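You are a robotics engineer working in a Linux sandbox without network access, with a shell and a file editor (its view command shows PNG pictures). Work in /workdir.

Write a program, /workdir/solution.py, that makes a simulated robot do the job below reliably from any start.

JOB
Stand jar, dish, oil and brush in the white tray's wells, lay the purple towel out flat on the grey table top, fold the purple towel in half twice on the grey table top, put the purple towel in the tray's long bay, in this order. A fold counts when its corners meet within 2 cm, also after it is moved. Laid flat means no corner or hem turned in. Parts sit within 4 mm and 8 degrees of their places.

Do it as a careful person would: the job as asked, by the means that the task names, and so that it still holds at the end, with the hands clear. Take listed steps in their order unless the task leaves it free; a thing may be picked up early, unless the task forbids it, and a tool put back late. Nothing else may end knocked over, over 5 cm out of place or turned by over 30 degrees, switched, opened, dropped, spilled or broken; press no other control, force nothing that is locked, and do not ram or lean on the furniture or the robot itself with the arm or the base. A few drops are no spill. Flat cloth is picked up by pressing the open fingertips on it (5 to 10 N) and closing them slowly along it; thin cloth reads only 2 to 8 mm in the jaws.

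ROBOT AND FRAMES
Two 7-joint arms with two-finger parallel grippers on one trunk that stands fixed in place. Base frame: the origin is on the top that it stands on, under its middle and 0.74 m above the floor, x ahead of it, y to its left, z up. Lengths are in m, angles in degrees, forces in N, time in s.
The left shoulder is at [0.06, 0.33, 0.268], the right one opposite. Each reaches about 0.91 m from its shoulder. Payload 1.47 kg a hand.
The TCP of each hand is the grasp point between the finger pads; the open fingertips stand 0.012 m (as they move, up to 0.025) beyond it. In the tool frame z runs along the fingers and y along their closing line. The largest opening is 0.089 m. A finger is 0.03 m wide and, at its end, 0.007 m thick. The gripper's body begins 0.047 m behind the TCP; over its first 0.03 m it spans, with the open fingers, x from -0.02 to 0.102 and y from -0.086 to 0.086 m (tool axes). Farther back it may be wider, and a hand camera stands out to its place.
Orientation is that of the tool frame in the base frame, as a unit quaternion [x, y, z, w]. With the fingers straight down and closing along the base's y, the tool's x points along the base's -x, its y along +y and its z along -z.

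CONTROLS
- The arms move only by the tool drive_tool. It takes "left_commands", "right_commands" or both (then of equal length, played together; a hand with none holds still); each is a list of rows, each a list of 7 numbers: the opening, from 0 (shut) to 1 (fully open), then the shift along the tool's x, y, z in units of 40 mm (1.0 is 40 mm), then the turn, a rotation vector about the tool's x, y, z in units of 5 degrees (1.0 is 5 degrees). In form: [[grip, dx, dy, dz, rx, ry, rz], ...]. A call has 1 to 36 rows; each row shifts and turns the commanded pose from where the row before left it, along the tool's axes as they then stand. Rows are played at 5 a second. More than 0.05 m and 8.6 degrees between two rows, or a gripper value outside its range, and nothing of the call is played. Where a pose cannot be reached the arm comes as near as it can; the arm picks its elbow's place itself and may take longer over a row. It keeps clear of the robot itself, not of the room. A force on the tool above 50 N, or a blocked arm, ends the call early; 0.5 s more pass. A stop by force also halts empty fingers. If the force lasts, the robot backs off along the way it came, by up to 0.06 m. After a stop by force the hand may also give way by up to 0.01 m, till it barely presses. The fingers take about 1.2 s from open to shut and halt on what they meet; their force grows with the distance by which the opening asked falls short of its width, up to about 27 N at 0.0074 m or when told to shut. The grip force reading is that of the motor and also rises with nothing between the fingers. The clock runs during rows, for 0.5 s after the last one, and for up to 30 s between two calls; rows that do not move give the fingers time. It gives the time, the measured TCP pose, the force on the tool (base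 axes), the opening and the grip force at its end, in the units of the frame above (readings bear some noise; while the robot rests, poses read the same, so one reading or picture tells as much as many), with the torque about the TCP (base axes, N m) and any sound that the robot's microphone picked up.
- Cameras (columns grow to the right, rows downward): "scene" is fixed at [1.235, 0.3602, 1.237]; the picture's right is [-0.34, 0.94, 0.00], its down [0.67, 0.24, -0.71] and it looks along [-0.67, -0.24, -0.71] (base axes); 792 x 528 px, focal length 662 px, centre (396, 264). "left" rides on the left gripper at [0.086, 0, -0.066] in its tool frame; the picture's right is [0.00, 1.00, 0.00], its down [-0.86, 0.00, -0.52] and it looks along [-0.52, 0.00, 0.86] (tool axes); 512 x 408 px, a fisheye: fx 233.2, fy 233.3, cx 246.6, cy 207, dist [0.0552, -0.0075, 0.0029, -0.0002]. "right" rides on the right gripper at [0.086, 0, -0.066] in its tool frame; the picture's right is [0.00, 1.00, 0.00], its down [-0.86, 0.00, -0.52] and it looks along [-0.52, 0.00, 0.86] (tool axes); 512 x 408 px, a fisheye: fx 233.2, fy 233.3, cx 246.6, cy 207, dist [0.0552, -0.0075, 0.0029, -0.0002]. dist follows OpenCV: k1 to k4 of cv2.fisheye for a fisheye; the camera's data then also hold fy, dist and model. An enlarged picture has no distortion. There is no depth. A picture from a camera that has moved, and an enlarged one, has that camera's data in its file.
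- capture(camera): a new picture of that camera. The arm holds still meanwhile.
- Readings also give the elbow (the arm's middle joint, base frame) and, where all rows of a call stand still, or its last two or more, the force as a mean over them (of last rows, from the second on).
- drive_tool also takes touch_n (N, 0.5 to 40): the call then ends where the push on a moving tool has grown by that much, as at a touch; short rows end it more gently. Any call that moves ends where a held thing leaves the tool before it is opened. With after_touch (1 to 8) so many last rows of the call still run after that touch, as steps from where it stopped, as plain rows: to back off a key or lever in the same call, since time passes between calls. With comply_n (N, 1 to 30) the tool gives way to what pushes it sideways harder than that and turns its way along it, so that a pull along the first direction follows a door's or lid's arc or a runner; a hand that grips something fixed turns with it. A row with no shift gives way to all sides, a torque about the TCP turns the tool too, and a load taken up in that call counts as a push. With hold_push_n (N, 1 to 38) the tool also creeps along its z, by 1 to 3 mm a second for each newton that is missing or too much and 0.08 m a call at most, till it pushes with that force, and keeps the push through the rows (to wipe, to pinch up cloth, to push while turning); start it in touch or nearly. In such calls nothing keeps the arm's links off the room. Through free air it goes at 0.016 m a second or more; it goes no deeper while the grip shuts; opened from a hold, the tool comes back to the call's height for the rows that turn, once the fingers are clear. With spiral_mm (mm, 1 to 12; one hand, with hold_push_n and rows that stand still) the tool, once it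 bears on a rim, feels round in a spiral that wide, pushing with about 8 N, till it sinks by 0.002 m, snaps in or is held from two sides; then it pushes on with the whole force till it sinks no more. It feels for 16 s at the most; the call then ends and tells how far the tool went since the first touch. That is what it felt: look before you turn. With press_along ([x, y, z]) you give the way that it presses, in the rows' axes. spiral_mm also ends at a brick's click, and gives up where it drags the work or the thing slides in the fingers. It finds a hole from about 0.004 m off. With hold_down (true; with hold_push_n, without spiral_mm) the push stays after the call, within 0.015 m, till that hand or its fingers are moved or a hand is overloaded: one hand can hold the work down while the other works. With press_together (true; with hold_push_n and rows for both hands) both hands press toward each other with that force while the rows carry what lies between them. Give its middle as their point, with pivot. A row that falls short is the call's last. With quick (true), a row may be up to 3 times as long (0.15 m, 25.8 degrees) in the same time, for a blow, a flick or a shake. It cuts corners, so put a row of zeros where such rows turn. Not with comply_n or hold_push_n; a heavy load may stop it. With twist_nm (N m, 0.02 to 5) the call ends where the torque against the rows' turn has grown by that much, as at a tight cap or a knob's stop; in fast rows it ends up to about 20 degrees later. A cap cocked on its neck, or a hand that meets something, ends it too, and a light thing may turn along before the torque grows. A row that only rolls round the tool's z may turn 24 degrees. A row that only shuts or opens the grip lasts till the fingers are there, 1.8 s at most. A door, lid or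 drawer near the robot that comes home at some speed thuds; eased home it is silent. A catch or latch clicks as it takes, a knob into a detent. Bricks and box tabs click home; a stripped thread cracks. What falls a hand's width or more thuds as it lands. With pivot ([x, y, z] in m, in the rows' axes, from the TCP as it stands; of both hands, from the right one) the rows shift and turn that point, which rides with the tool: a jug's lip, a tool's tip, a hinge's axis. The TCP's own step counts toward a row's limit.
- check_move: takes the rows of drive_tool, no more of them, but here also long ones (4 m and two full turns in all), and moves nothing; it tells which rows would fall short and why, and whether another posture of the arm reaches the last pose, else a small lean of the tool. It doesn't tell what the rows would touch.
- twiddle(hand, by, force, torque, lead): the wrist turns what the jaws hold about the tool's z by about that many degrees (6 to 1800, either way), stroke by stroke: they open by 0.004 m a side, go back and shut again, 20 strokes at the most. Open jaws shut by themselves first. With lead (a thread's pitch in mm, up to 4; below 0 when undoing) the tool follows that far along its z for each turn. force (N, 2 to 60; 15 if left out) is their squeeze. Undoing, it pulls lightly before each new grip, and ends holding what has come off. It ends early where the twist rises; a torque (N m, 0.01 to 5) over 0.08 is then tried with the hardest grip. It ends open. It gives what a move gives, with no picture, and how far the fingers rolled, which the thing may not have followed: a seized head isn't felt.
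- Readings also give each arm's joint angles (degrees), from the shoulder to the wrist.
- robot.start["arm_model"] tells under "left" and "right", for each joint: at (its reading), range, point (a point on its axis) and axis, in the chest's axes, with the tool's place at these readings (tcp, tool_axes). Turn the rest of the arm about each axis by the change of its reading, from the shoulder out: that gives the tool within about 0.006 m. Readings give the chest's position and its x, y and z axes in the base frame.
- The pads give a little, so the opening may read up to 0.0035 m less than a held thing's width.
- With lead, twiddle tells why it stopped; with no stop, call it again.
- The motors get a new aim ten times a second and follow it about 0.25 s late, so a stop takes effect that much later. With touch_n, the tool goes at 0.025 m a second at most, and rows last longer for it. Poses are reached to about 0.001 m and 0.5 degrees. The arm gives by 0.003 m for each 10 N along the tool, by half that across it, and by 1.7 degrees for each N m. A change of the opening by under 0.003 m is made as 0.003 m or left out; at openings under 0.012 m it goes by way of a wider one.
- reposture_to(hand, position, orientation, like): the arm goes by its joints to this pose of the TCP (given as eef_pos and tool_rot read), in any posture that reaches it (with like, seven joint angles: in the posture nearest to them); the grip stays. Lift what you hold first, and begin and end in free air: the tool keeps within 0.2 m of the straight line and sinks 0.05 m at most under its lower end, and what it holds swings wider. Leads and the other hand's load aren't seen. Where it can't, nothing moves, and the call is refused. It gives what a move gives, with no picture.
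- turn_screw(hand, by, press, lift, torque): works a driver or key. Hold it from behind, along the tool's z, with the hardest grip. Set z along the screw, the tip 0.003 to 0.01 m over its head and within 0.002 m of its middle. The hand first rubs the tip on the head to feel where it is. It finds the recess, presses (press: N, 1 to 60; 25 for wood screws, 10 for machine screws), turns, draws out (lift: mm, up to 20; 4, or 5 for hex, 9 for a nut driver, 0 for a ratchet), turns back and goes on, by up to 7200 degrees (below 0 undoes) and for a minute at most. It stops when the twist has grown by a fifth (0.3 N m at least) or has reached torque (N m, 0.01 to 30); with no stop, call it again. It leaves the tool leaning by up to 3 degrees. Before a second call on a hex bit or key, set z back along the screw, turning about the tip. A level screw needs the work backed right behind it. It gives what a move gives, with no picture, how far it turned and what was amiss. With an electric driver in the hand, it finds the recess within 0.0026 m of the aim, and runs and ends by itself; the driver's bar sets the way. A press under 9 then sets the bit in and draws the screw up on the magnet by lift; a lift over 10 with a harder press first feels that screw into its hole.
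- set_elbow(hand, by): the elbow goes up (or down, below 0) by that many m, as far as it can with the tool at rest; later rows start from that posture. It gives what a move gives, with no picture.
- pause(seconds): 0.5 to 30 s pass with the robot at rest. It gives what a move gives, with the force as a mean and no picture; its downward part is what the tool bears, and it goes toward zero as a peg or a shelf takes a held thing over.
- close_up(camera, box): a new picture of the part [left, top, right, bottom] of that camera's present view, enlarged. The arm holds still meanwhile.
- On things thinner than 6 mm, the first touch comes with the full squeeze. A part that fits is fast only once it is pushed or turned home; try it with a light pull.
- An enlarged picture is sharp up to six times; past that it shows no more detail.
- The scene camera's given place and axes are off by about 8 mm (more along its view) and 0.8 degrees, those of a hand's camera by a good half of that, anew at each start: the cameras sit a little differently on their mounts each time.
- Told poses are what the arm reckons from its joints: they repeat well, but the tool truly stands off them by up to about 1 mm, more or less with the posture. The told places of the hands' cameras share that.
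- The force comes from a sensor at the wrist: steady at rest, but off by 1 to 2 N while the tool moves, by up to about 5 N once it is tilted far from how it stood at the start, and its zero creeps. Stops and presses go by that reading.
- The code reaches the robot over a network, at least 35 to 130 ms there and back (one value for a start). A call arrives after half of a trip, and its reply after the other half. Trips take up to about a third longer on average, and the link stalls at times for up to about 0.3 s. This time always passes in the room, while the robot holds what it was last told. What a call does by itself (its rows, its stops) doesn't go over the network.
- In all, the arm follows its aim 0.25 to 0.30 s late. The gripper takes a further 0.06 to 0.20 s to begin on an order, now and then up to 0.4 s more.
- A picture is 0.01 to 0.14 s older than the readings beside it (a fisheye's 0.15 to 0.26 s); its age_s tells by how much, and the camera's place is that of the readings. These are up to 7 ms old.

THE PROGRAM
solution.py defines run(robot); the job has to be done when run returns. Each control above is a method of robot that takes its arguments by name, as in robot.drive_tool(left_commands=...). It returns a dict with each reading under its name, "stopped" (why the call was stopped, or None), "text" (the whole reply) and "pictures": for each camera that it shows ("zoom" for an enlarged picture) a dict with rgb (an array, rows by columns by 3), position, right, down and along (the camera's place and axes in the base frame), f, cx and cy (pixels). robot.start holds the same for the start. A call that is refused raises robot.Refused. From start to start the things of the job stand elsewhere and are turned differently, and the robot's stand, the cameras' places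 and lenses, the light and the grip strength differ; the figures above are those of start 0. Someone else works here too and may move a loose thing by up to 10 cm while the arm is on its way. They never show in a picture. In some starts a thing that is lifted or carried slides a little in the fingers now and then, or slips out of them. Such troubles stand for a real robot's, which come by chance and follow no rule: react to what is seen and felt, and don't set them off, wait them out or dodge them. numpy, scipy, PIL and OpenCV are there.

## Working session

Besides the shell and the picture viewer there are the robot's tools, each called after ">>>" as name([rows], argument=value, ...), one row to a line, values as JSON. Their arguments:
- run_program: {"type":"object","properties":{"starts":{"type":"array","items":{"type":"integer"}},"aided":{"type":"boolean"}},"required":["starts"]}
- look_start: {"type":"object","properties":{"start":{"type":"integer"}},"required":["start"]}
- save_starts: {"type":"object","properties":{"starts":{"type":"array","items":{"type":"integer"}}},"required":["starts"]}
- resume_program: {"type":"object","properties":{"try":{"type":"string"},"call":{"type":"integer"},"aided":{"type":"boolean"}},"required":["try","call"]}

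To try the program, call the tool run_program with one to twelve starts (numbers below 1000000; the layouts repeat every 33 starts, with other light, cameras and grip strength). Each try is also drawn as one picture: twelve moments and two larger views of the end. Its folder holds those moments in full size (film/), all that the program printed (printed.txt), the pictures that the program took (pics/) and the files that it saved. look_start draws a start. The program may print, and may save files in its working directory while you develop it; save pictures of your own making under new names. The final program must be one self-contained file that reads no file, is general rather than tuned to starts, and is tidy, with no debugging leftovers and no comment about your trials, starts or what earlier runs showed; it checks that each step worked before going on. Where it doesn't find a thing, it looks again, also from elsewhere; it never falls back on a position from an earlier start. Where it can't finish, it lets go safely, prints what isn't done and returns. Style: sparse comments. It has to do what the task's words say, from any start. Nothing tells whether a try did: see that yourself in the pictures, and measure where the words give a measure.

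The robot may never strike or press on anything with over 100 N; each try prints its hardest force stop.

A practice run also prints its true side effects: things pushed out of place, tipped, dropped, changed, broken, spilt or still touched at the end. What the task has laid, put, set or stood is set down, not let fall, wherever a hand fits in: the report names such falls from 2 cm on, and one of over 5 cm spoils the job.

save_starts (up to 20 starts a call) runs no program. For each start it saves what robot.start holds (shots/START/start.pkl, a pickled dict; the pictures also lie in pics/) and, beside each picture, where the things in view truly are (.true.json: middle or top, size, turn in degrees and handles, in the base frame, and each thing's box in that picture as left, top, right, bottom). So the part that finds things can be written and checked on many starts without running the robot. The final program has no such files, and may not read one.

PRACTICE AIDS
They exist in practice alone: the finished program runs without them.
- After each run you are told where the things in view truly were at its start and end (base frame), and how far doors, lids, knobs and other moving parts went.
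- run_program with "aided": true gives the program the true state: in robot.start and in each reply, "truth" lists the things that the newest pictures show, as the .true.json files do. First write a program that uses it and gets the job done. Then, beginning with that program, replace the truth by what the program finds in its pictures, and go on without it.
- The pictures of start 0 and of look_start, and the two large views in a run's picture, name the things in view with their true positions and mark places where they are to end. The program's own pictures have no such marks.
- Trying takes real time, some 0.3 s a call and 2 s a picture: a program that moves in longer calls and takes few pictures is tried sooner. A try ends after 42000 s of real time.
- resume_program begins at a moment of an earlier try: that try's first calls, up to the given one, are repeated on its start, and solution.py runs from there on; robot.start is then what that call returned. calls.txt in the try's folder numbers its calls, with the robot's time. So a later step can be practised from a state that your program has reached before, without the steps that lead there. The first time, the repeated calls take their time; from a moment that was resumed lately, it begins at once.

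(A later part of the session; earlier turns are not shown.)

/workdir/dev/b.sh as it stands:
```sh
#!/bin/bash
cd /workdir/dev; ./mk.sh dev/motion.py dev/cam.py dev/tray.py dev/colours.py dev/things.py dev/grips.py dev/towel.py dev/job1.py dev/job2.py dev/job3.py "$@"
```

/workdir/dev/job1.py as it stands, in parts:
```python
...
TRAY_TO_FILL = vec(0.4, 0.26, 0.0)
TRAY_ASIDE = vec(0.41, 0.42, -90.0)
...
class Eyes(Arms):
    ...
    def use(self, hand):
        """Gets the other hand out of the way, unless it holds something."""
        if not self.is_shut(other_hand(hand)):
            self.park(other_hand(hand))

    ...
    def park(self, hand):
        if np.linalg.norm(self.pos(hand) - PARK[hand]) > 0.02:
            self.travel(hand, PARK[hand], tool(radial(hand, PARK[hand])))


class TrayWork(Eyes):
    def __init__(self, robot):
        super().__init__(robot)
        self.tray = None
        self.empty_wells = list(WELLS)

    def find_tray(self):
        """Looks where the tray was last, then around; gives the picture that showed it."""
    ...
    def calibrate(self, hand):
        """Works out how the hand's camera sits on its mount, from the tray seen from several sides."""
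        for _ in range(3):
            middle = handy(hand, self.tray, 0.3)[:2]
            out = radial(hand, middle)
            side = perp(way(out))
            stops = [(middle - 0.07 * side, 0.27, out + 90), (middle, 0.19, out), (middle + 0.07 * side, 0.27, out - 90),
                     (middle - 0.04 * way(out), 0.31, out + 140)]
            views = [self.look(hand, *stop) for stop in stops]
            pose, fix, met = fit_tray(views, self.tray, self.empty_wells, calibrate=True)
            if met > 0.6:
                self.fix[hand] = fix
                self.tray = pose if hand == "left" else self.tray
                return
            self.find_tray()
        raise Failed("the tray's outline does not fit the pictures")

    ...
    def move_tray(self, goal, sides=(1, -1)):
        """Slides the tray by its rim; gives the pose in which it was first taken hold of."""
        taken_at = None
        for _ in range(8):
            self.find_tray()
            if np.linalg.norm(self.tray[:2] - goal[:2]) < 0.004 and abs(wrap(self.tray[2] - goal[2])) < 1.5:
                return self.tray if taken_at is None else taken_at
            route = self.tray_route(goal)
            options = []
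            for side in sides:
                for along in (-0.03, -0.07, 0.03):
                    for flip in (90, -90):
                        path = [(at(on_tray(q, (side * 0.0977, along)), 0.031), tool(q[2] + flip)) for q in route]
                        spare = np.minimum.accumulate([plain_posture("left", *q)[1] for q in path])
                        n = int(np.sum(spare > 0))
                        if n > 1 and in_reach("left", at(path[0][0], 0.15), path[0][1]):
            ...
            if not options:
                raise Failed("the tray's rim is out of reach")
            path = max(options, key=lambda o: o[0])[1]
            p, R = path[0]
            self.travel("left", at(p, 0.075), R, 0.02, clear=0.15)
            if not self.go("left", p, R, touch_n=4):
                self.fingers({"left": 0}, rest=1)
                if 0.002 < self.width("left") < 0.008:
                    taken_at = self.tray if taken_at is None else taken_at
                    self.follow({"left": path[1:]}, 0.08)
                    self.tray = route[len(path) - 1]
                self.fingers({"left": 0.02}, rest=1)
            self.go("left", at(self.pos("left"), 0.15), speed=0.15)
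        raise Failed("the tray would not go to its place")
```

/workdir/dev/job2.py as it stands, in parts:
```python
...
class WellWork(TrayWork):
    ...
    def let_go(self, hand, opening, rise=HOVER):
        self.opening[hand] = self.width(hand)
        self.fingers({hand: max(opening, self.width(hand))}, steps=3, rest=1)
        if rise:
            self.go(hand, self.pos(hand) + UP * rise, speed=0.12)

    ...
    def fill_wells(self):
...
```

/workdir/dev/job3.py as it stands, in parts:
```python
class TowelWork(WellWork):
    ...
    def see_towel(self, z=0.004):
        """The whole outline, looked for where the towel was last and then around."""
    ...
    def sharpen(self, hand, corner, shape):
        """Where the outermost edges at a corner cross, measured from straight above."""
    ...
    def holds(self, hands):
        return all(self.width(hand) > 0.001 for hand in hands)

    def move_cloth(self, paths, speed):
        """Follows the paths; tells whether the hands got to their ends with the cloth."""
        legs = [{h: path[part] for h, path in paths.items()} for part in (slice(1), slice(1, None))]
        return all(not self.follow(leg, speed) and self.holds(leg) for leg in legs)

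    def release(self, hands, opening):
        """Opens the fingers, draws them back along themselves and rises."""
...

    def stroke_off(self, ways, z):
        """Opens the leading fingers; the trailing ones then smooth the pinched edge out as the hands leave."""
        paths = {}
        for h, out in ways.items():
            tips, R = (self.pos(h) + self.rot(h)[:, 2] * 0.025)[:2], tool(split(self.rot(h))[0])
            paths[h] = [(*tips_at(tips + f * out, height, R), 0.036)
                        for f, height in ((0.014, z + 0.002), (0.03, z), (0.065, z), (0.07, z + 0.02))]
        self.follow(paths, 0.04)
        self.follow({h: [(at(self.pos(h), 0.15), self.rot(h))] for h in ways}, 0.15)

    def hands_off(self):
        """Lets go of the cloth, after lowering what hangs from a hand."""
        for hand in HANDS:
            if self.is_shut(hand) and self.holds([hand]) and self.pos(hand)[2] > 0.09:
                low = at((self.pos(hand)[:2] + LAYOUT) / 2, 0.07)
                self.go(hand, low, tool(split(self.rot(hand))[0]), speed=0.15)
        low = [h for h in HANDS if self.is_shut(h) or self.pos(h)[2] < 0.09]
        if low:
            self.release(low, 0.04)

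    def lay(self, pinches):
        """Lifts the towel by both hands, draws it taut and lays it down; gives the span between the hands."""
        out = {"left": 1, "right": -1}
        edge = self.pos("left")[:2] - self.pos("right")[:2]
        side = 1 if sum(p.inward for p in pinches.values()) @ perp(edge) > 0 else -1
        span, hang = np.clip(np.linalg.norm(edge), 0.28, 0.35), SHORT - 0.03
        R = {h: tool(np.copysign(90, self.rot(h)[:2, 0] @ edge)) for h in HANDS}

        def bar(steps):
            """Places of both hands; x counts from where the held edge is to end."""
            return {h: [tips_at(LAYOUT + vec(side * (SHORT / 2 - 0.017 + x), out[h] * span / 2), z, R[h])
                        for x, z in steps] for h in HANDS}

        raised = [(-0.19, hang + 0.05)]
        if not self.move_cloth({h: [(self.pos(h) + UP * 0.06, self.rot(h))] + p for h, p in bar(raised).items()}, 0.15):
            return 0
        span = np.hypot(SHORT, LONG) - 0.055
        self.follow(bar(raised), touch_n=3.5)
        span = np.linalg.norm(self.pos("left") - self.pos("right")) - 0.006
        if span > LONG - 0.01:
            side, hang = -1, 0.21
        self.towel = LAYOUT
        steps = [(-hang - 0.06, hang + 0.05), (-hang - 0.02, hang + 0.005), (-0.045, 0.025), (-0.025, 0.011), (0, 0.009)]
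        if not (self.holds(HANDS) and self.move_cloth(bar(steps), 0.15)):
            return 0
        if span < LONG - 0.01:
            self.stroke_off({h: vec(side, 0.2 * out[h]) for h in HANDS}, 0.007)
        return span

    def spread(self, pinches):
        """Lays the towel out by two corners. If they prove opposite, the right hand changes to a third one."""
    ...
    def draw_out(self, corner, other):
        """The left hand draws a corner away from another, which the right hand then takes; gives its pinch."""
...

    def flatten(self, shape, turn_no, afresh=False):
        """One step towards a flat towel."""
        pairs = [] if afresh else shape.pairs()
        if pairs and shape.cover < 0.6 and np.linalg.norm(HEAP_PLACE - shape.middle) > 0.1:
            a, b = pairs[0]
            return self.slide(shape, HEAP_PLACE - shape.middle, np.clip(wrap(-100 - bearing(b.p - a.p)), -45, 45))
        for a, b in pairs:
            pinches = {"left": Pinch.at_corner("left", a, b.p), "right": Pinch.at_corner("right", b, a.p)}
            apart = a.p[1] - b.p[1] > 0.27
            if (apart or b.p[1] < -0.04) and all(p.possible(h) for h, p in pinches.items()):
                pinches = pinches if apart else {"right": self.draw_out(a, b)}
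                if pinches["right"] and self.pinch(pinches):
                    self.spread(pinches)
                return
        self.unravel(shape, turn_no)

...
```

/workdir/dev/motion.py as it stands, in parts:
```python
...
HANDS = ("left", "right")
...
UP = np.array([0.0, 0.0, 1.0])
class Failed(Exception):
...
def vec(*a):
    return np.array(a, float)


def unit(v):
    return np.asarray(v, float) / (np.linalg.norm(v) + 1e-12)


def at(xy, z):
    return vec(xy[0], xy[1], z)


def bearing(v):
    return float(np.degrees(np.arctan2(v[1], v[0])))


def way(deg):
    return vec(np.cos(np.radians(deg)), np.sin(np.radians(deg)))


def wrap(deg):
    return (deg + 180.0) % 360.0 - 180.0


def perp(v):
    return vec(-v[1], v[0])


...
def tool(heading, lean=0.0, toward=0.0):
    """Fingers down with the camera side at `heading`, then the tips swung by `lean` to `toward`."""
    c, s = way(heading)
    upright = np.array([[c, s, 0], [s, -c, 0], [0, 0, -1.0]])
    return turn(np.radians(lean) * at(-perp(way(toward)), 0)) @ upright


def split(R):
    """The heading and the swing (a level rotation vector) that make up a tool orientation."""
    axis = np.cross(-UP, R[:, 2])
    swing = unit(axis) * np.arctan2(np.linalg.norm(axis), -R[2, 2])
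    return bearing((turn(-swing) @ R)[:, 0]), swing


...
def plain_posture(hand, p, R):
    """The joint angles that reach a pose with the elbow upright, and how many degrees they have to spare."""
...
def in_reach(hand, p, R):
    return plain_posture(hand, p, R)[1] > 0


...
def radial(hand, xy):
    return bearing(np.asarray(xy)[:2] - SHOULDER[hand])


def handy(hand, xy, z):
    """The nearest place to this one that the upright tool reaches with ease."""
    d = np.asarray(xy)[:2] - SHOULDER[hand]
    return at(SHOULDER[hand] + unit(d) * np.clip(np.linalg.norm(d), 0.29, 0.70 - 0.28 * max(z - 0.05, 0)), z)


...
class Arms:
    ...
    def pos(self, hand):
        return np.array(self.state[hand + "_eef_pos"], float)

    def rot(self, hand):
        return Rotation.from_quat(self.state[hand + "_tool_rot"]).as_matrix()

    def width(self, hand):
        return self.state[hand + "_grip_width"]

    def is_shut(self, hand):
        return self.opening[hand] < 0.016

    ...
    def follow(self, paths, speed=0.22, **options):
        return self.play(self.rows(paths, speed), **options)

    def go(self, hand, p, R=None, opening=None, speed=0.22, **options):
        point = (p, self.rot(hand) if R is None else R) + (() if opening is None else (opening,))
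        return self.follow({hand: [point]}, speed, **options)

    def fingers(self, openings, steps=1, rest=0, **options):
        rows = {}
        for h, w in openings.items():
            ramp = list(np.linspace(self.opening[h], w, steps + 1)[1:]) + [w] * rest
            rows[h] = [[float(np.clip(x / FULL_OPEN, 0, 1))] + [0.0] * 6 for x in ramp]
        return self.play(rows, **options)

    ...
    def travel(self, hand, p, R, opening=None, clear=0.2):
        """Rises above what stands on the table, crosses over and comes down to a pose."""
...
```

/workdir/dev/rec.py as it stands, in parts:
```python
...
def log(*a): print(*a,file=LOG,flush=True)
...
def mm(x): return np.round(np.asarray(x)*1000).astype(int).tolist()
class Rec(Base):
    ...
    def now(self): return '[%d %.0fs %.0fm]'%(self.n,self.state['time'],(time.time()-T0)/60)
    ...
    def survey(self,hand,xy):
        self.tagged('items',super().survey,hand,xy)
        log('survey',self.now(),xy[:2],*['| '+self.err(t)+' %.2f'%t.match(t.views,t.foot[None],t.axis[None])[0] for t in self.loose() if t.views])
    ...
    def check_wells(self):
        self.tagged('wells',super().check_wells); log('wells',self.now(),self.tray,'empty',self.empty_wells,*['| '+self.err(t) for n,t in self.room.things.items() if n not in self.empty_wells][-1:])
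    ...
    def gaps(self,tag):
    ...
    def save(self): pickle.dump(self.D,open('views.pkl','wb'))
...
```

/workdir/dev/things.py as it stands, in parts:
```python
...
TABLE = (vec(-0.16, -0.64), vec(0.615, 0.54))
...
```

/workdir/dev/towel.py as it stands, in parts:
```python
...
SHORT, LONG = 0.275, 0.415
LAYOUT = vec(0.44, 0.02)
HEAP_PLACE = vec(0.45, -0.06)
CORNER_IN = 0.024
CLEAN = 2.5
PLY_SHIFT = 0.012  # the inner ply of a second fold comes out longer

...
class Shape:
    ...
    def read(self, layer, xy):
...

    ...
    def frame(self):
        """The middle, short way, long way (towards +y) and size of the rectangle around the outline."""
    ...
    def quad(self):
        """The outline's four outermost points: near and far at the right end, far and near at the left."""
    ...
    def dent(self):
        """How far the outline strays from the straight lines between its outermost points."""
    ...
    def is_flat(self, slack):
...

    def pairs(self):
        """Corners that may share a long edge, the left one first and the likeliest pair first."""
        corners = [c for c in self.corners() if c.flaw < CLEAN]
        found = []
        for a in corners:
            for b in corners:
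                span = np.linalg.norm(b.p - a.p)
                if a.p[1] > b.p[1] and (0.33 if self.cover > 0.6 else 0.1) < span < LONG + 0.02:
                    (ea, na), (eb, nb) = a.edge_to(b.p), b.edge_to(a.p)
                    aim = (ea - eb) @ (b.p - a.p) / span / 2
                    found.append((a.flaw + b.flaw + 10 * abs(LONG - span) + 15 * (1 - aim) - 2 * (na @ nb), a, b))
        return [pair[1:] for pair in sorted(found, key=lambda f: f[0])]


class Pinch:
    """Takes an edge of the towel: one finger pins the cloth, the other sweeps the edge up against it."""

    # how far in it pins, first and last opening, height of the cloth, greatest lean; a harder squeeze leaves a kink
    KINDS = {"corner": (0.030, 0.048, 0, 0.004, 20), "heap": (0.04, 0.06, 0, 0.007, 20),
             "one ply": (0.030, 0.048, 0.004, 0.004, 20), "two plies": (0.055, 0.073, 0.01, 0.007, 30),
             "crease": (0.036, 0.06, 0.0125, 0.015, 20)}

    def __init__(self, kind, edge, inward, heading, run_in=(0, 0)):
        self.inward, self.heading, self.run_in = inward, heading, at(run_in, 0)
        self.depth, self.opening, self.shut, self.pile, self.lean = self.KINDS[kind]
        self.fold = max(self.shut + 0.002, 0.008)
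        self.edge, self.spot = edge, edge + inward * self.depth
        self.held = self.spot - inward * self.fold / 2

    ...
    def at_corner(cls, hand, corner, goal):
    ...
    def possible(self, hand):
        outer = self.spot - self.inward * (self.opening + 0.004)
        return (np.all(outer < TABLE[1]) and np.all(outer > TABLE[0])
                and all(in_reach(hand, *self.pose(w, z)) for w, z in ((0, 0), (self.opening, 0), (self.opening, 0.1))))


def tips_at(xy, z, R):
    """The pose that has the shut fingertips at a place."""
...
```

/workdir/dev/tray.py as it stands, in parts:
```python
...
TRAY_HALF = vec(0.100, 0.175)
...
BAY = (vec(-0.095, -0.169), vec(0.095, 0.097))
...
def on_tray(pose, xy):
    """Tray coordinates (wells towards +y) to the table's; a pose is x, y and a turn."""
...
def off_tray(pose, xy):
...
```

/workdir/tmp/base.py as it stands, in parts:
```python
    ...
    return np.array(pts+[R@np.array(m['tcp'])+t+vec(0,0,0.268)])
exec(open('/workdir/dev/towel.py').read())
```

```bash
cd /workdir && python3 - <<'E'
p='dev/towel.py'; s=open(p).read()
s=s.replace('LAYOUT = vec(0.44, 0.02)','LAYOUT = vec(0.432, 0.02)')
s=s.replace('PLY_SHIFT = 0.012 ','PLY_SHIFT = 0.009 ')
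s=s.replace('"one ply": (0.030, 0.048, 0.004, 0.004, 20)','"one ply": (0.04, 0.056, 0.003, 0.004, 20)').replace('0.06, 0.0125,','0.06, 0.0115,').replace('(0.030, 0.048, 0,','(0.03, 0.048, 0,')
s=s.replace('''        return (np.all(outer < TABLE[1]) and np.all(outer > TABLE[0])
                and all(in_reach(hand, *self.pose(w, z)) for w, z in ((0, 0), (self.opening, 0), (self.opening, 0.1))))
''','''        p, R = self.pose(self.opening)
        poses = (self.pose(0), (p - self.run_in, R), (at(p - self.run_in, 0.16), R))
        return np.all(outer < TABLE[1]) and np.all(outer > TABLE[0]) and all(in_reach(hand, *q) for q in poses)
''')
s=s.replace('''    def pairs(self):''','''    def is_folded(self, times):
        size = self.frame()[3] - (SHORT / 2, LONG / times)
        return self.whole and -0.008 < size.min() and size.max() < 0.03 and self.dent() < 0.024

    def pairs(self):''')
open(p,'w').write(s)

p='dev/job1.py'; s=open(p).read()
s=s.replace('''        for _ in range(3):
            middle = handy(hand, self.tray, 0.3)[:2]
            out = radial(hand, middle)
''','''        for attempt in range(3):
            middle = handy(hand, self.tray, 0.3)[:2]
            out = radial(hand, middle) - 15 * attempt
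''').replace('if met > 0.6:','if met > 0.66 - 0.07 * attempt and np.abs(fix).max() < 0.03:')
s=s.replace('''        self.tray = None
''','''        self.tray = None
        self.tray_home = None
''')
s=s.replace('''"""Slides the tray by its rim; gives the pose in which it was first taken hold of."""
        taken_at = None
''','''"""Slides the tray by its rim, and notes where it was first taken from."""
''').replace('''                return self.tray if taken_at is None else taken_at
''','''                return
''').replace('taken_at = self.tray if taken_at is None else taken_at','self.tray_home = self.tray if self.tray_home is None else self.tray_home')
open(p,'w').write(s)

p='dev/job3.py'; s=open(p).read()
a=s.index('    def stroke_off'); b=s.index('    def hands_off')
s=s[:a]+'''    def stroke_off(self, ways, z, opening):
        """Opens the leading fingers; the trailing ones then smooth the pinched edge out as the hands leave."""
        stroke = [(opening / 2 - 0.004, z + 0.002)] * 2 + [(0.03, z), (opening + 0.03, z), (opening + 0.035, z + 0.02)]
        paths = {}
        for h, out in ways.items():
            tips, R = (self.pos(h) + self.rot(h)[:, 2] * 0.025)[:2], tool(split(self.rot(h))[0])
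            paths[h] = [(*tips_at(tips + f * out, height, R), opening) for f, height in stroke]
        self.follow(paths, 0.04)
        self.follow({h: [(at(self.pos(h), 0.15), self.rot(h))] for h in ways}, 0.15)

'''+s[b:]
s=s.replace('for h in HANDS}, 0.007)','for h in HANDS}, 0.007, 0.036)')
a=s.index('    def flatten')
s=s[:a]+'''    def flatten(self, shape, turn_no):
        """One step towards a flat towel."""
        pairs = shape.pairs()
        shift = (HEAP_PLACE if shape.cover < 0.6 else LAYOUT) - shape.middle
        for a, b in pairs if np.linalg.norm(shift) < 0.1 or shape.cover > 0.6 else []:
            pinches = {"left": Pinch.at_corner("left", a, b.p), "right": Pinch.at_corner("right", b, a.p)}
            apart = a.p[1] - b.p[1] > 0.27
            if (apart or b.p[1] < -0.04) and all(p.possible(h) for h, p in pinches.items()):
                pinches = pinches if apart else {"right": self.draw_out(a, b)}
                if pinches["right"] and self.pinch(pinches):
                    self.spread(pinches)
                return
        swing = np.clip(wrap(-100 - bearing(pairs[0][1].p - pairs[0][0].p)), -45, 45) if pairs else 0
        if pairs and (np.linalg.norm(shift) > 0.03 or abs(swing) > 25):
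            self.slide(shape, shift, swing)
        else:
            self.unravel(shape, turn_no)

    def fold_once(self, shape):
        """Both hands bring the far long edge over onto the near one."""
        skew = wrap(90 - bearing(shape.frame()[2]))
        if np.linalg.norm(LAYOUT - shape.middle) > 0.035 or abs(skew) > 9:
            return self.slide(shape, LAYOUT - shape.middle, skew)
        near_right, far_right, far_left, near_left = (
            self.sharpen(hand, corner, shape) for hand, corner in zip(("right", "right", "left", "left"), shape.quad()))
        along = unit(far_right - far_left)
        inward = -perp(along)
        ends = {"left": (far_left, near_left - inward * 0.04, along), "right": (far_right, near_right - inward * 0.045, -along)}
        pinches = {h: Pinch("one ply", far + CORNER_IN * e, inward, bearing(e)) for h, (far, _, e) in ends.items()}
        if not all(p.possible(h) for h, p in pinches.items()):
            return self.slide(shape, LAYOUT - shape.middle + inward * 0.012, skew)
        if not self.pinch(pinches):
            return
        # share of the way, height, lean, and how much the hands draw apart
        sweep = [(0.1, 0.03, -10, 0.001), (0.25, 0.066, 0, 0.002), (0.5, 0.082, 0, 0.002),
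                 (0.78, 0.066, 0, 0.002), (0.98, 0.035, 0, 0.002), (1, 0.017, 0, 0.001)]
        paths = {}
        for h, (_, near, e) in ends.items():
            a, b = pinches[h].held, near + CORNER_IN * e + along * PLY_SHIFT
            paths[h] = [tips_at(a + (b - a) * f - e * apart, z, tool(bearing(e), lean, bearing(-inward)))
                        for f, z, lean, apart in sweep]
        if self.move_cloth(paths, 0.1):
            self.stroke_off({h: inward for h in HANDS}, 0.015, 0.05)
            self.towel = shape.middle + inward * SHORT / 4
        else:
            self.fold_back(pinches, 0.008)

    def fold_back(self, pinches, z):
        """Takes what is left in the fingers back to where it came from."""
        self.follow({h: [tips_at(p.spot, z, tool(p.heading))] for h, p in pinches.items()}, 0.1)
        self.stroke_off({h: -p.inward for h, p in pinches.items()}, z, 0.036)

    def fold_again(self, shape):
        """The right hand brings the left end over onto the right one; the left pins it there while it lets go."""
        _, across, long_way, _ = shape.frame()
        right, left = (self.sharpen("right", corner, shape) for corner in shape.quad()[[0, 3]])
        pinch = Pinch("two plies", left + across * 0.035, -long_way, bearing(-across))
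        if not pinch.possible("right"):
            return self.slide(shape, -long_way * 0.03, 0)
        if not self.pinch({"right": pinch}):
            return
        a, b = pinch.held, right + across * 0.032 + long_way * 0.049
        sweep = [(0.07, 0.042, -20), (0.24, 0.107, 0), (0.5, 0.135, 20), (0.75, 0.107, 40), (0.93, 0.055, 50),
                 (1, 0.034, 50), (1, 0.022, 50)]
        path = [tips_at(a + (b - a) * f, z, tool(pinch.heading, lean, bearing(long_way))) for f, z, lean in sweep]
        self.towel = shape.middle - long_way * LONG / 4
        if not self.move_cloth({"right": path}, 0.1):
            return
        spot = right + across * 0.06 + long_way * 0.118
        self.travel("left", at(spot, 0.07), tool(bearing(long_way)), 0.06)
        self.go("left", at(spot, 0.02), touch_n=5)
        R = self.rot("right")
        upper = R[:, 1] * np.sign(R[2, 1])
        self.go("right", self.pos("right") + upper * (0.034 - self.width("right")) / 2, R, 0.034, speed=0.03)
        self.release(["right"], 0.034)
        self.go("left", at(spot, 0.15), speed=0.1)

    def stow(self, shape):
        """The left hand draws the packet by its last crease over the tray's end into the bay."""
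        middle, _, long_way, size = shape.frame()
        pinch = Pinch("crease", middle + long_way * size[1] / 2, -long_way, bearing(-perp(long_way)))
        self.use("left")
        if not self.pinch({"left": pinch}, push=6):
            return
        ahead = perp(way(self.tray[2]))

        def pose(xy, z, towards, lean=15):
            return tips_at(xy, z, tool(bearing(-perp(towards)), lean, bearing(towards)))

        level = self.pos("left")[2] - pinch.pose(0)[0][2]
        path = [pose(pinch.held, level + 0.025, long_way, -20), pose(pinch.held + long_way * 0.01, level + 0.03, long_way)]
        path += [pose(on_tray(self.tray, (0, y)), z, ahead) for y, z in ((-0.215, 0.06), (-0.03, 0.06), (0.025, 0.04), (0.043, 0.02))
                 if y > min(off_tray(self.tray, pinch.held)[1] + 0.01, 0.04)]
        self.towel = on_tray(self.tray, (0, -0.036))
        if self.move_cloth({"left": path}, 0.08):
            self.go("left", self.pos("left") + at(ahead, 0) * 0.012, opening=0.04, speed=0.03)
            self.fingers({"left": 0.04}, rest=1)
            self.go("left", self.pos("left") + UP * 0.12, speed=0.1)
'''
open(p,'w').write(s)
E
cat > dev/job4.py <<'E'


class Job(TowelWork):
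    def __init__(self, robot):
        super().__init__(robot)
        self.folds = None  # the folds found good since the towel lay flat
        self.turns = 0

    def get_bearings(self):
        self.find_tray()
        for hand in HANDS:
            if not self.fix[hand].any():
                self.calibrate(hand)

    def stand_things(self):
        self.move_tray(TRAY_TO_FILL)
        self.fill_wells()

    def fold_towel(self):
        self.move_tray(TRAY_ASIDE)
        self.room.survey(self.tray)
        for _ in range(12):
            shape = self.see_towel({None: 0.004, 0: 0.008}.get(self.folds, 0.014))
            if shape.is_flat(0.016):
                self.folds = 0
                self.fold_once(shape)
            elif self.folds is not None and shape.is_folded(1):
                self.folds = 1
                self.fold_again(shape)
            elif self.folds and shape.is_folded(2):
                self.folds = 2
                return
            else:
                self.folds = None
                self.flatten(shape, self.turns)
                self.turns += 1
            self.hands_off()
        raise Failed("the towel would not lie flat" if self.folds is None else "the towel's corners would not meet")

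    def in_bay(self, shape):
        spots = off_tray(self.tray, shape.line)
        return np.all(spots > BAY[0] - 0.004) and np.all(spots < BAY[1] + 0.004)

    def stow_towel(self):
        shape = self.see_towel(0.014)
        middle, _, long_way, _ = shape.frame()
        if off_tray(self.tray, shape.line)[:, 1].max() < -TRAY_HALF[1] or abs(self.tray[2]) > 30:
            self.move_tray(at(middle + long_way * 0.365, bearing(long_way) - 90))
            shape = self.see_towel(0.014)
        if not self.in_bay(shape):
            self.stow(shape)
            self.hands_off()
            self.find_tray()
        self.check_towel()

    def check_towel(self):
        shape = self.see_towel(0.018)
        if not self.in_bay(shape):
            raise Failed("the towel does not lie within the bay")
        if not shape.is_folded(2):
            raise Failed("the folds have come apart")

    def tidy_up(self):
        if self.tray_home is not None:
            self.move_tray(self.tray_home, (-np.copysign(1, off_tray(self.tray, self.towel)[0]),))
        self.towel = on_tray(self.tray, (0, -0.036))
        self.check_towel()
        self.check_wells()
        if self.empty_wells:
            raise Failed("not in its well: " + ", ".join(self.empty_wells))

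    def withdraw(self):
        """Sets down whatever is held and takes the hands out of the way."""
        for hand in HANDS:
            if self.towel is None and self.is_shut(hand) and self.holds([hand]):
                self.go(hand, at(self.pos(hand), 0.026), touch_n=3)
                self.let_go(hand, self.width(hand) + 0.02)
        self.hands_off()
        for hand in sorted(HANDS, key=lambda h: -self.pos(h)[2]):
            self.park(hand)

    def attempt(self, step, tries):
        """Runs a step until it works; gives what stood in its way otherwise."""
        for _ in range(tries):
            try:
                return step()
            except (Failed, self.robot.Refused) as error:
                trouble = str(error)
                if step != self.withdraw:
                    self.attempt(self.withdraw, 2)
        return trouble
E
cat > dev/job5.py <<'E'


def run(robot):
    job = Job(robot)
    steps = [("finding the tray", job.get_bearings), ("standing the things in the wells", job.stand_things),
             ("laying the towel flat and folding it", job.fold_towel), ("putting the towel in the bay", job.stow_towel),
             ("sliding the tray back and checking it", job.tidy_up), ("taking the hands away", job.withdraw)]
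    for k, (_, step) in enumerate(steps):
        trouble = job.attempt(step, 3)
        if trouble:
            print(f"Not done: {', '.join(name for name, _ in steps[k:])} ({trouble}).")
            return
    print("Done.")
E
sed -i 's#dev/job3.py#dev/job3.py dev/job4.py#' dev/b.sh; echo "Base=Job" > dev/base.py
cat > dev/e32.py <<'E'
class Dev(Rec):
    def attempt(self,step,tries):
        def logged():
            try: return step()
            except (Failed,self.robot.Refused) as e: log('!! failed',self.now(),step.__name__,e,'@',[f.name for f in traceback.extract_tb(e.__traceback__)][1:]); raise
        return super().attempt(step if step==self.withdraw else logged,tries)
    def fold_once(self,s): log('FLAT',self.now()); self.ang=bearing(s.frame()[1]); super().fold_once(s)
    def fold_again(self,s): self.gaps('ONCE'); super().fold_again(s)
    def stow(self,s): self.gaps('S0'); super().stow(s)
    def slide(self,s,d,a): log(' slide',mm(d),'%.0f'%a); super().slide(s,d,a)
    def unravel(self,*a): log(' unravel'); super().unravel(*a)
    def check_towel(self):
        try: super().check_towel()
        finally: self.gaps('STOWED' if abs(self.tray[2])<12 else 'HOME')
def run(robot):
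    A=Dev(robot); A.limit=LIMIT
    try:
        for step in (A.get_bearings,A.stand_things,A.fold_towel,A.stow_towel,A.tidy_up,A.withdraw):
            if step==A.stand_things:
                vary(A,int(A.tray[0]*1e6))
                if not ITEMS: continue
            t=A.attempt(step,3 if ITEMS or step!=A.tidy_up else 1)
            if t: print('NOT DONE',t[:40]); break
    except Exception:
        log(traceback.format_exc()); print('EXC',traceback.format_exc()[-100:])
    finally: A.save()
E
cat > dev/v.py <<'E'
ITEMS=False; LIMIT=1000
def vary(A,k):
    s=(0.003,0.0015)[k%2]; log('VARIANT',s); Pinch.KINDS['one ply']=(0.04,0.056,s,0.004,20)
E
python3 - <<'E'
exec(open('/workdir/tmp/base.py').read())
for h,y in (('left',0.02+0.18),('left',0.02+0.22),('right',0.02-0.22)):
    print([round(plain_posture(h,vec(0.432+0.12-0.305,y,0.32),tool(a))[1]) for a in (90,-90)])
for y in (0.22,0.23,0.24,0.25):
    print(y,[(x,bool(Pinch("two plies", vec(x+0.035,y), vec(0,-1), 180).possible('right'))) for x in (0.28,0.29,0.3,0.31,0.32)])
E
dev/b.sh dev/base.py dev/rec.py dev/e32.py dev/v.py
```

```text
[7, 7]
[-5, -5]
[7, 7]
0.22 [(0.28, True), (0.29, True), (0.3, True), (0.31, True), (0.32, True)]
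0.23 [(0.28, True), (0.29, True), (0.3, True), (0.31, True), (0.32, True)]
0.24 [(0.28, True), (0.29, True), (0.3, True), (0.31, True), (0.32, True)]
0.25 [(0.28, True), (0.29, True), (0.3, True), (0.31, True), (0.32, True)]
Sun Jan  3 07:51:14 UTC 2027
```

>>> run_program(starts=[0,8,2,1,26,13,14,15,19,22,25,29], aided=true)

```text
start 0: the program ran to its end; ended at 507 s after 303 calls; force stops 0; side effects: none; picture: runs/059_start0/film.png
truly, at the start (base frame, m): manicure tray middle [0.312, 0.238, 0.009], turned -98.0 degrees; hand cream jar middle [0.237, -0.255, 0.024], turned 22.0 degrees; dappen dish middle [0.228, -0.388, 0.02], turned -107.0 degrees; cuticle oil bottle middle [0.316, -0.495, 0.044], turned 0.0 degrees; dust brush middle [0.199, -0.51, 0.013], turned -85.0 degrees; purple towel middle [0.48, -0.365, 0.022], its own corners [[0.4, -0.291, 0.027], [0.607, -0.33, 0.004], [0.48, -0.478, 0.003], [0.477, -0.289, 0.007]], 27% lying open; grey table top top [0.225, -0.05, 0.0], turned 90.0 degrees; tray's long bay top [0.276, 0.243, 0.004], turned -98.0 degrees
truly, at the end (base frame, m): manicure tray middle [0.313, 0.237, 0.009], turned -98.0 degrees; hand cream jar middle [0.237, -0.255, 0.024], turned 22.0 degrees; dappen dish middle [0.228, -0.388, 0.02], turned -107.0 degrees; cuticle oil bottle middle [0.316, -0.495, 0.044], turned 0.0 degrees; dust brush middle [0.199, -0.51, 0.013], turned -85.0 degrees; purple towel middle [0.276, 0.237, 0.016], its own corners [[0.18, 0.308, 0.029], [0.175, 0.306, 0.02], [0.176, 0.303, 0.013], [0.185, 0.307, 0.007]], 27% lying open; grey table top top [0.225, -0.05, 0.0], turned 90.0 degrees; tray's long bay top [0.278, 0.242, 0.004], turned -98.0 degrees; care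 board middle [0.279, -0.385, 0.003], turned 93.0 degrees
NOT DONE not in its well: jar, dish, oil, brush

start 8: the program ran to its end; ended at 492 s after 304 calls; force stops 0; side effects: none; picture: runs/059_start8/film.png
truly, at the start (base frame, m): manicure tray middle [0.355, 0.228, 0.009], turned -92.0 degrees; hand cream jar middle [0.284, -0.233, 0.023], turned -111.0 degrees; dappen dish middle [0.275, -0.4, 0.021], turned -103.0 degrees; cuticle oil bottle middle [0.224, -0.48, 0.044], turned -179.0 degrees; dust brush middle [0.29, -0.303, 0.044], turned -143.0 degrees; purple towel middle [0.45, -0.348, 0.022], its own corners [[0.364, -0.281, 0.027], [0.574, -0.303, 0.004], [0.46, -0.461, 0.003], [0.441, -0.273, 0.007]], 27% lying open; grey table top top [0.225, -0.05, 0.0], turned 90.0 degrees; tray's long bay top [0.319, 0.23, 0.004], turned -92.0 degrees; care board middle [0.265, -0.37, 0.003], turned 90.0 degrees
truly, at the end (base frame, m): manicure tray middle [0.355, 0.227, 0.009], turned -92.0 degrees; hand cream jar middle [0.28, -0.236, 0.023], turned -100.0 degrees; dappen dish middle [0.275, -0.4, 0.021], turned -103.0 degrees; cuticle oil bottle middle [0.224, -0.48, 0.044], turned -179.0 degrees; dust brush middle [0.29, -0.303, 0.044], turned -143.0 degrees; purple towel middle [0.325, 0.224, 0.016], its own corners [[0.23, 0.289, 0.029], [0.226, 0.292, 0.02], [0.224, 0.291, 0.014], [0.231, 0.293, 0.007]], 27% lying open; grey table top top [0.225, -0.05, 0.0], turned 90.0 degrees; tray's long bay top [0.319, 0.228, 0.004], turned -92.0 degrees; care board middle [0.265, -0.37, 0.003], turned 90.0 degrees
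NOT DONE not in its well: jar, dish, oil, brush

start 2: the program ran to its end; ended at 487 s after 292 calls; force stops 0; side effects: none; picture: runs/059_start2/film.png
truly, at the start (base frame, m): manicure tray middle [0.451, 0.306, 0.009], turned 164.0 degrees; hand cream jar middle [0.268, -0.288, 0.025], turned 87.0 degrees; dappen dish middle [0.299, -0.407, 0.021], turned 96.0 degrees; cuticle oil bottle middle [0.247, -0.351, 0.044], turned 55.0 degrees; dust brush middle [0.174, -0.485, 0.012], turned 73.0 degrees; purple towel middle [0.473, -0.371, 0.022], its own corners [[0.4, -0.289, 0.027], [0.603, -0.349, 0.004], [0.461, -0.484, 0.003], [0.477, -0.295, 0.007]], 28% lying open; grey table top top [0.225, -0.05, 0.0], turned 90.0 degrees; tray's long bay top [0.461, 0.341, 0.004], turned 164.0 degrees; care board middle [0.263, -0.373, 0.003], turned 87.0 degrees
truly, at the end (base frame, m): manicure tray middle [0.448, 0.306, 0.009], turned 165.0 degrees; hand cream jar middle [0.268, -0.288, 0.025], turned 87.0 degrees; dappen dish middle [0.299, -0.407, 0.021], turned 96.0 degrees; cuticle oil bottle middle [0.247, -0.351, 0.044], turned 55.0 degrees; dust brush middle [0.174, -0.485, 0.012], turned 73.0 degrees; purple towel middle [0.455, 0.345, 0.016], its own corners [[0.546, 0.421, 0.031], [0.543, 0.43, 0.02], [0.542, 0.428, 0.013], [0.543, 0.419, 0.007]], 27% lying open; grey table top top [0.225, -0.05, 0.0], turned 90.0 degrees; tray's long bay top [0.458, 0.34, 0.004], turned 165.0 degrees; care board middle [0.263, -0.373, 0.003], turned 87.0 degrees
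NOT DONE not in its well: jar, dish, oil, brush

start 1: the program ran to its end; ended at 485 s after 294 calls; force stops 0; side effects: none; picture: runs/059_start1/film.png
truly, at the start (base frame, m): manicure tray middle [0.381, 0.318, 0.009], turned 128.0 degrees; hand cream jar middle [0.305, -0.239, 0.024], turned 135.0 degrees; dappen dish middle [0.221, -0.237, 0.019], turned -144.0 degrees; cuticle oil bottle middle [0.24, -0.321, 0.044], turned -180.0 degrees; dust brush middle [0.353, -0.425, 0.012], turned 86.0 degrees; purple towel middle [0.481, -0.392, 0.022], its own corners [[0.407, -0.31, 0.027], [0.61, -0.367, 0.004], [0.471, -0.505, 0.003], [0.484, -0.315, 0.007]], 27% lying open; grey table top top [0.225, -0.05, 0.0], turned 90.0 degrees; tray's long bay top [0.41, 0.34, 0.004], turned 128.0 degrees; care board middle [0.265, -0.37, 0.003], turned 90.0 degrees
truly, at the end (base frame, m): manicure tray middle [0.382, 0.315, 0.009], turned 128.0 degrees; hand cream jar middle [0.296, -0.234, 0.023], turned 134.0 degrees; dappen dish middle [0.217, -0.238, 0.019], turned -151.0 degrees; cuticle oil bottle middle [0.235, -0.323, 0.044], turned -178.0 degrees; dust brush middle [0.353, -0.426, 0.013], turned 86.0 degrees; purple towel middle [0.408, 0.338, 0.016], its own corners [[0.515, 0.342, 0.024], [0.543, 0.335, 0.018], [0.526, 0.338, 0.011], [0.514, 0.341, 0.007]], 29% lying open; grey table top top [0.225, -0.05, 0.0], turned 90.0 degrees; tray's long bay top [0.41, 0.337, 0.004], turned 128.0 degrees; care board middle [0.261, -0.371, 0.003], turned 92.0 degrees
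NOT DONE not in its well: jar, dish, oil, brush

start 26: the program ran to its end; ended at 493 s after 293 calls; force stops 0; side effects: none; picture: runs/059_start26/film.png
truly, at the start (base frame, m): manicure tray middle [0.39, 0.304, 0.009], turned 139.0 degrees; hand cream jar middle [0.249, -0.253, 0.025], turned -79.0 degrees; dappen dish middle [0.293, -0.378, 0.021], turned 63.0 degrees; cuticle oil bottle middle [0.226, -0.328, 0.044], turned -93.0 degrees; dust brush middle [0.232, -0.462, 0.044], turned 169.0 degrees; purple towel middle [0.482, -0.296, 0.022], its own corners [[0.407, -0.216, 0.027], [0.611, -0.27, 0.004], [0.474, -0.409, 0.003], [0.484, -0.22, 0.007]], 27% lying open; grey table top top [0.225, -0.05, 0.0], turned 90.0 degrees; tray's long bay top [0.413, 0.331, 0.004], turned 139.0 degrees; care board middle [0.254, -0.372, 0.003], turned 90.0 degrees
truly, at the end (base frame, m): manicure tray middle [0.39, 0.304, 0.009], turned 139.0 degrees; hand cream jar middle [0.249, -0.253, 0.025], turned -79.0 degrees; dappen dish middle [0.293, -0.378, 0.021], turned 63.0 degrees; cuticle oil bottle middle [0.226, -0.328, 0.044], turned -93.0 degrees; dust brush middle [0.232, -0.462, 0.044], turned 169.0 degrees; purple towel middle [0.414, 0.338, 0.016], its own corners [[0.525, 0.378, 0.03], [0.529, 0.38, 0.02], [0.526, 0.38, 0.013], [0.524, 0.372, 0.007]], 27% lying open; grey table top top [0.225, -0.05, 0.0], turned 90.0 degrees; tray's long bay top [0.413, 0.331, 0.004], turned 139.0 degrees; care board middle [0.254, -0.372, 0.003], turned 90.0 degrees
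NOT DONE not in its well: jar, dish, oil, brush

start 13: the program ran to its end; ended at 476 s after 292 calls; force stops 0; side effects: none; picture: runs/059_start13/film.png
truly, at the start (base frame, m): manicure tray middle [0.408, 0.282, 0.009], turned 33.0 degrees; hand cream jar middle [0.282, -0.257, 0.025], turned 111.0 degrees; dappen dish middle [0.325, -0.374, 0.02], turned 94.0 degrees; cuticle oil bottle middle [0.181, -0.234, 0.013], turned 77.0 degrees; dust brush middle [0.318, -0.489, 0.044], turned -75.0 degrees; purple towel middle [0.463, -0.408, 0.022], its own corners [[0.364, -0.361, 0.027], [0.573, -0.336, 0.004], [0.497, -0.516, 0.003], [0.437, -0.336, 0.007]], 27% lying open; grey table top top [0.225, -0.05, 0.0], turned 90.0 degrees; tray's long bay top [0.428, 0.252, 0.004], turned 33.0 degrees; care board middle [0.275, -0.377, 0.003], turned 95.0 degrees
truly, at the end (base frame, m): manicure tray middle [0.409, 0.283, 0.009], turned 33.0 degrees; hand cream jar middle [0.282, -0.257, 0.025], turned 111.0 degrees; dappen dish middle [0.325, -0.374, 0.02], turned 94.0 degrees; cuticle oil bottle middle [0.181, -0.234, 0.013], turned 77.0 degrees; dust brush middle [0.318, -0.489, 0.044], turned -75.0 degrees; purple towel middle [0.431, 0.255, 0.016], its own corners [[0.429, 0.141, 0.028], [0.435, 0.136, 0.021], [0.439, 0.133, 0.014], [0.433, 0.137, 0.007]], 27% lying open; grey table top top [0.225, -0.05, 0.0], turned 90.0 degrees; tray's long bay top [0.429, 0.253, 0.004], turned 33.0 degrees; care board middle [0.275, -0.377, 0.003], turned 95.0 degrees
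NOT DONE not in its well: jar, dish, oil, brush

start 14: the program ran to its end; ended at 508 s after 293 calls; force stops 0; side effects: none; picture: runs/059_start14/film.png
truly, at the start (base frame, m): manicure tray middle [0.393, 0.223, 0.009], turned -100.0 degrees; hand cream jar middle [0.292, -0.235, 0.025], turned 140.0 degrees; dappen dish middle [0.239, -0.367, 0.021], turned 35.0 degrees; cuticle oil bottle middle [0.356, -0.312, 0.013], turned -75.0 degrees; dust brush middle [0.309, -0.501, 0.012], turned 8.0 degrees; purple towel middle [0.475, -0.396, 0.022], its own corners [[0.413, -0.305, 0.027], [0.607, -0.389, 0.004], [0.45, -0.506, 0.003], [0.489, -0.321, 0.007]], 27% lying open; grey table top top [0.225, -0.05, 0.0], turned 90.0 degrees; tray's long bay top [0.358, 0.229, 0.004], turned -100.0 degrees
truly, at the end (base frame, m): manicure tray middle [0.392, 0.225, 0.009], turned -100.0 degrees; hand cream jar middle [0.282, -0.243, 0.025], turned 151.0 degrees; dappen dish middle [0.239, -0.367, 0.021], turned 35.0 degrees; cuticle oil bottle middle [0.34, -0.259, 0.013], turned 107.0 degrees; dust brush middle [0.309, -0.501, 0.012], turned 8.0 degrees; purple towel middle [0.353, 0.228, 0.016], its own corners [[0.271, 0.299, 0.03], [0.255, 0.305, 0.018], [0.256, 0.301, 0.012], [0.262, 0.303, 0.007]], 27% lying open; grey table top top [0.225, -0.05, 0.0], turned 90.0 degrees; tray's long bay top [0.357, 0.231, 0.004], turned -100.0 degrees; care board middle [0.272, -0.343, 0.003], turned 102.0 degrees
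NOT DONE not in its well: jar, dish, oil, brush

start 15: the program ran to its end; ended at 654 s after 402 calls; force stops 1, the hardest at 52 N; side effects: none; picture: runs/059_start15/film.png
truly, at the start (base frame, m): manicure tray middle [0.323, 0.262, 0.009], turned 1.0 degrees; hand cream jar middle [0.302, -0.238, 0.025], turned -2.0 degrees; dappen dish middle [0.233, -0.407, 0.019], turned -28.0 degrees; cuticle oil bottle middle [0.304, -0.319, 0.044], turned 120.0 degrees; dust brush middle [0.299, -0.478, 0.044], turned -168.0 degrees; purple towel middle [0.461, -0.337, 0.022], its own corners [[0.384, -0.26, 0.027], [0.589, -0.307, 0.004], [0.456, -0.45, 0.003], [0.461, -0.261, 0.007]], 27% lying open; grey table top top [0.225, -0.05, 0.0], turned 90.0 degrees; tray's long bay top [0.324, 0.226, 0.004], turned 1.0 degrees; care board middle [0.282, -0.358, 0.003], turned 100.0 degrees
truly, at the end (base frame, m): manicure tray middle [0.351, 0.272, 0.009], turned 0.0 degrees; hand cream jar middle [0.281, -0.281, 0.023], turned 11.0 degrees; dappen dish middle [0.216, -0.425, 0.018], turned -39.0 degrees; cuticle oil bottle middle [0.278, -0.331, 0.044], turned 128.0 degrees; dust brush middle [0.313, -0.529, 0.013], turned -159.0 degrees; purple towel middle [0.352, 0.231, 0.016], its own corners [[0.284, 0.148, 0.032], [0.294, 0.127, 0.02], [0.291, 0.12, 0.013], [0.289, 0.125, 0.007]], 28% lying open; grey table top top [0.225, -0.05, 0.0], turned 90.0 degrees; tray's long bay top [0.351, 0.236, 0.004], turned 0.0 degrees; care board middle [0.259, -0.376, 0.003], turned 111.0 degrees
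NOT DONE the tray's rim is out of reach

start 19: the program ran to its end; ended at 528 s after 315 calls; force stops 0; side effects: none; picture: runs/059_start19/film.png
truly, at the start (base frame, m): manicure tray middle [0.383, 0.299, 0.009], turned -16.0 degrees; hand cream jar middle [0.316, -0.345, 0.024], turned 153.0 degrees; dappen dish middle [0.265, -0.41, 0.021], turned 90.0 degrees; cuticle oil bottle middle [0.166, -0.447, 0.013], turned 96.0 degrees; dust brush middle [0.349, -0.418, 0.012], turned -87.0 degrees; purple towel middle [0.484, -0.37, 0.022], its own corners [[0.398, -0.302, 0.027], [0.608, -0.326, 0.004], [0.493, -0.483, 0.003], [0.475, -0.295, 0.007]], 27% lying open; grey table top top [0.225, -0.05, 0.0], turned 90.0 degrees; tray's long bay top [0.373, 0.265, 0.004], turned -16.0 degrees
truly, at the end (base frame, m): manicure tray middle [0.384, 0.299, 0.009], turned -16.0 degrees; hand cream jar middle [0.316, -0.345, 0.024], turned 153.0 degrees; dappen dish middle [0.265, -0.41, 0.021], turned 90.0 degrees; cuticle oil bottle middle [0.166, -0.447, 0.013], turned 96.0 degrees; dust brush middle [0.349, -0.418, 0.012], turned -87.0 degrees; purple towel middle [0.38, 0.26, 0.016], its own corners [[0.296, 0.186, 0.028], [0.292, 0.174, 0.018], [0.296, 0.173, 0.013], [0.297, 0.177, 0.007]], 27% lying open; grey table top top [0.225, -0.05, 0.0], turned 90.0 degrees; tray's long bay top [0.374, 0.265, 0.004], turned -16.0 degrees; care board middle [0.265, -0.37, 0.003], turned 90.0 degrees
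NOT DONE not in its well: jar, dish, oil, brush

start 22: the program ran to its end; ended at 456 s after 272 calls; force stops 0; side effects: none; picture: runs/059_start22/film.png
truly, at the start (base frame, m): manicure tray middle [0.338, 0.302, 0.009], turned 4.0 degrees; hand cream jar middle [0.259, -0.338, 0.025], turned 126.0 degrees; dappen dish middle [0.215, -0.422, 0.018], turned -176.0 degrees; cuticle oil bottle middle [0.377, -0.452, 0.015], turned 94.0 degrees; dust brush middle [0.268, -0.475, 0.044], turned 0.0 degrees; purple towel middle [0.479, -0.397, 0.022], its own corners [[0.394, -0.327, 0.027], [0.604, -0.355, 0.004], [0.485, -0.51, 0.003], [0.471, -0.321, 0.007]], 27% lying open; grey table top top [0.225, -0.05, 0.0], turned 90.0 degrees; tray's long bay top [0.34, 0.267, 0.004], turned 4.0 degrees
truly, at the end (base frame, m): manicure tray middle [0.352, 0.281, 0.009], turned 2.0 degrees; hand cream jar middle [0.259, -0.338, 0.025], turned 126.0 degrees; dappen dish middle [0.215, -0.422, 0.018], turned -176.0 degrees; cuticle oil bottle middle [0.378, -0.454, 0.013], turned 93.0 degrees; dust brush middle [0.268, -0.475, 0.044], turned 0.0 degrees; purple towel middle [0.357, 0.245, 0.016], its own corners [[0.301, 0.146, 0.029], [0.298, 0.138, 0.021], [0.3, 0.139, 0.013], [0.295, 0.148, 0.007]], 26% lying open; grey table top top [0.225, -0.05, 0.0], turned 90.0 degrees; tray's long bay top [0.354, 0.245, 0.004], turned 2.0 degrees; care board middle [0.279, -0.353, 0.003], turned 84.0 degrees
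NOT DONE the tray's rim is out of reach

start 25: the program ran to its end; ended at 520 s after 311 calls; force stops 0; side effects: none; picture: runs/059_start25/film.png
truly, at the start (base frame, m): manicure tray middle [0.416, 0.28, 0.009], turned 171.0 degrees; hand cream jar middle [0.251, -0.285, 0.025], turned 9.0 degrees; dappen dish middle [0.299, -0.411, 0.021], turned 173.0 degrees; cuticle oil bottle middle [0.3, -0.36, 0.044], turned 114.0 degrees; dust brush middle [0.239, -0.44, 0.044], turned 107.0 degrees; purple towel middle [0.478, -0.41, 0.022], its own corners [[0.393, -0.341, 0.027], [0.603, -0.366, 0.004], [0.486, -0.523, 0.003], [0.47, -0.334, 0.007]], 27% lying open; grey table top top [0.225, -0.05, 0.0], turned 90.0 degrees; tray's long bay top [0.422, 0.315, 0.004], turned 171.0 degrees; care board middle [0.273, -0.373, 0.003], turned 90.0 degrees
truly, at the end (base frame, m): manicure tray middle [0.415, 0.282, 0.009], turned 171.0 degrees; hand cream jar middle [0.251, -0.285, 0.025], turned 9.0 degrees; dappen dish middle [0.299, -0.411, 0.021], turned 173.0 degrees; cuticle oil bottle middle [0.3, -0.36, 0.044], turned 114.0 degrees; dust brush middle [0.239, -0.44, 0.044], turned 107.0 degrees; purple towel middle [0.419, 0.317, 0.016], its own corners [[0.499, 0.396, 0.028], [0.505, 0.404, 0.021], [0.499, 0.406, 0.012], [0.501, 0.393, 0.007]], 27% lying open; grey table top top [0.225, -0.05, 0.0], turned 90.0 degrees; tray's long bay top [0.421, 0.317, 0.004], turned 171.0 degrees; care board middle [0.273, -0.373, 0.003], turned 90.0 degrees
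NOT DONE not in its well: jar, dish, oil, brush

start 29: the program ran to its end; ended at 496 s after 303 calls; force stops 0; side effects: none; picture: runs/059_start29/film.png
truly, at the start (base frame, m): manicure tray middle [0.338, 0.238, 0.009], turned -99.0 degrees; hand cream jar middle [0.225, -0.282, 0.025], turned -147.0 degrees; dappen dish middle [0.255, -0.377, 0.021], turned -158.0 degrees; cuticle oil bottle middle [0.369, -0.329, 0.014], turned -93.0 degrees; dust brush middle [0.175, -0.433, 0.012], turned 91.0 degrees; purple towel middle [0.471, -0.393, 0.021], its own corners [[0.384, -0.344, 0.009], [0.589, -0.334, 0.004], [0.493, -0.504, 0.003], [0.457, -0.321, 0.007]], 27% lying open; grey table top top [0.225, -0.05, 0.0], turned 90.0 degrees; tray's long bay top [0.302, 0.243, 0.004], turned -99.0 degrees
truly, at the end (base frame, m): manicure tray middle [0.339, 0.238, 0.009], turned -99.0 degrees; hand cream jar middle [0.225, -0.282, 0.025], turned -147.0 degrees; dappen dish middle [0.255, -0.377, 0.021], turned -158.0 degrees; cuticle oil bottle middle [0.309, 0.067, 0.013], turned -81.0 degrees; dust brush middle [0.175, -0.433, 0.012], turned 91.0 degrees; purple towel middle [0.303, 0.236, 0.016], its own corners [[0.212, 0.304, 0.03], [0.207, 0.307, 0.02], [0.205, 0.306, 0.013], [0.208, 0.308, 0.007]], 27% lying open; grey table top top [0.225, -0.05, 0.0], turned 90.0 degrees; tray's long bay top [0.303, 0.243, 0.004], turned -99.0 degrees; care board middle [0.26, -0.374, 0.003], turned 87.0 degrees
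NOT DONE not in its well: jar, dish, oil, brush
```

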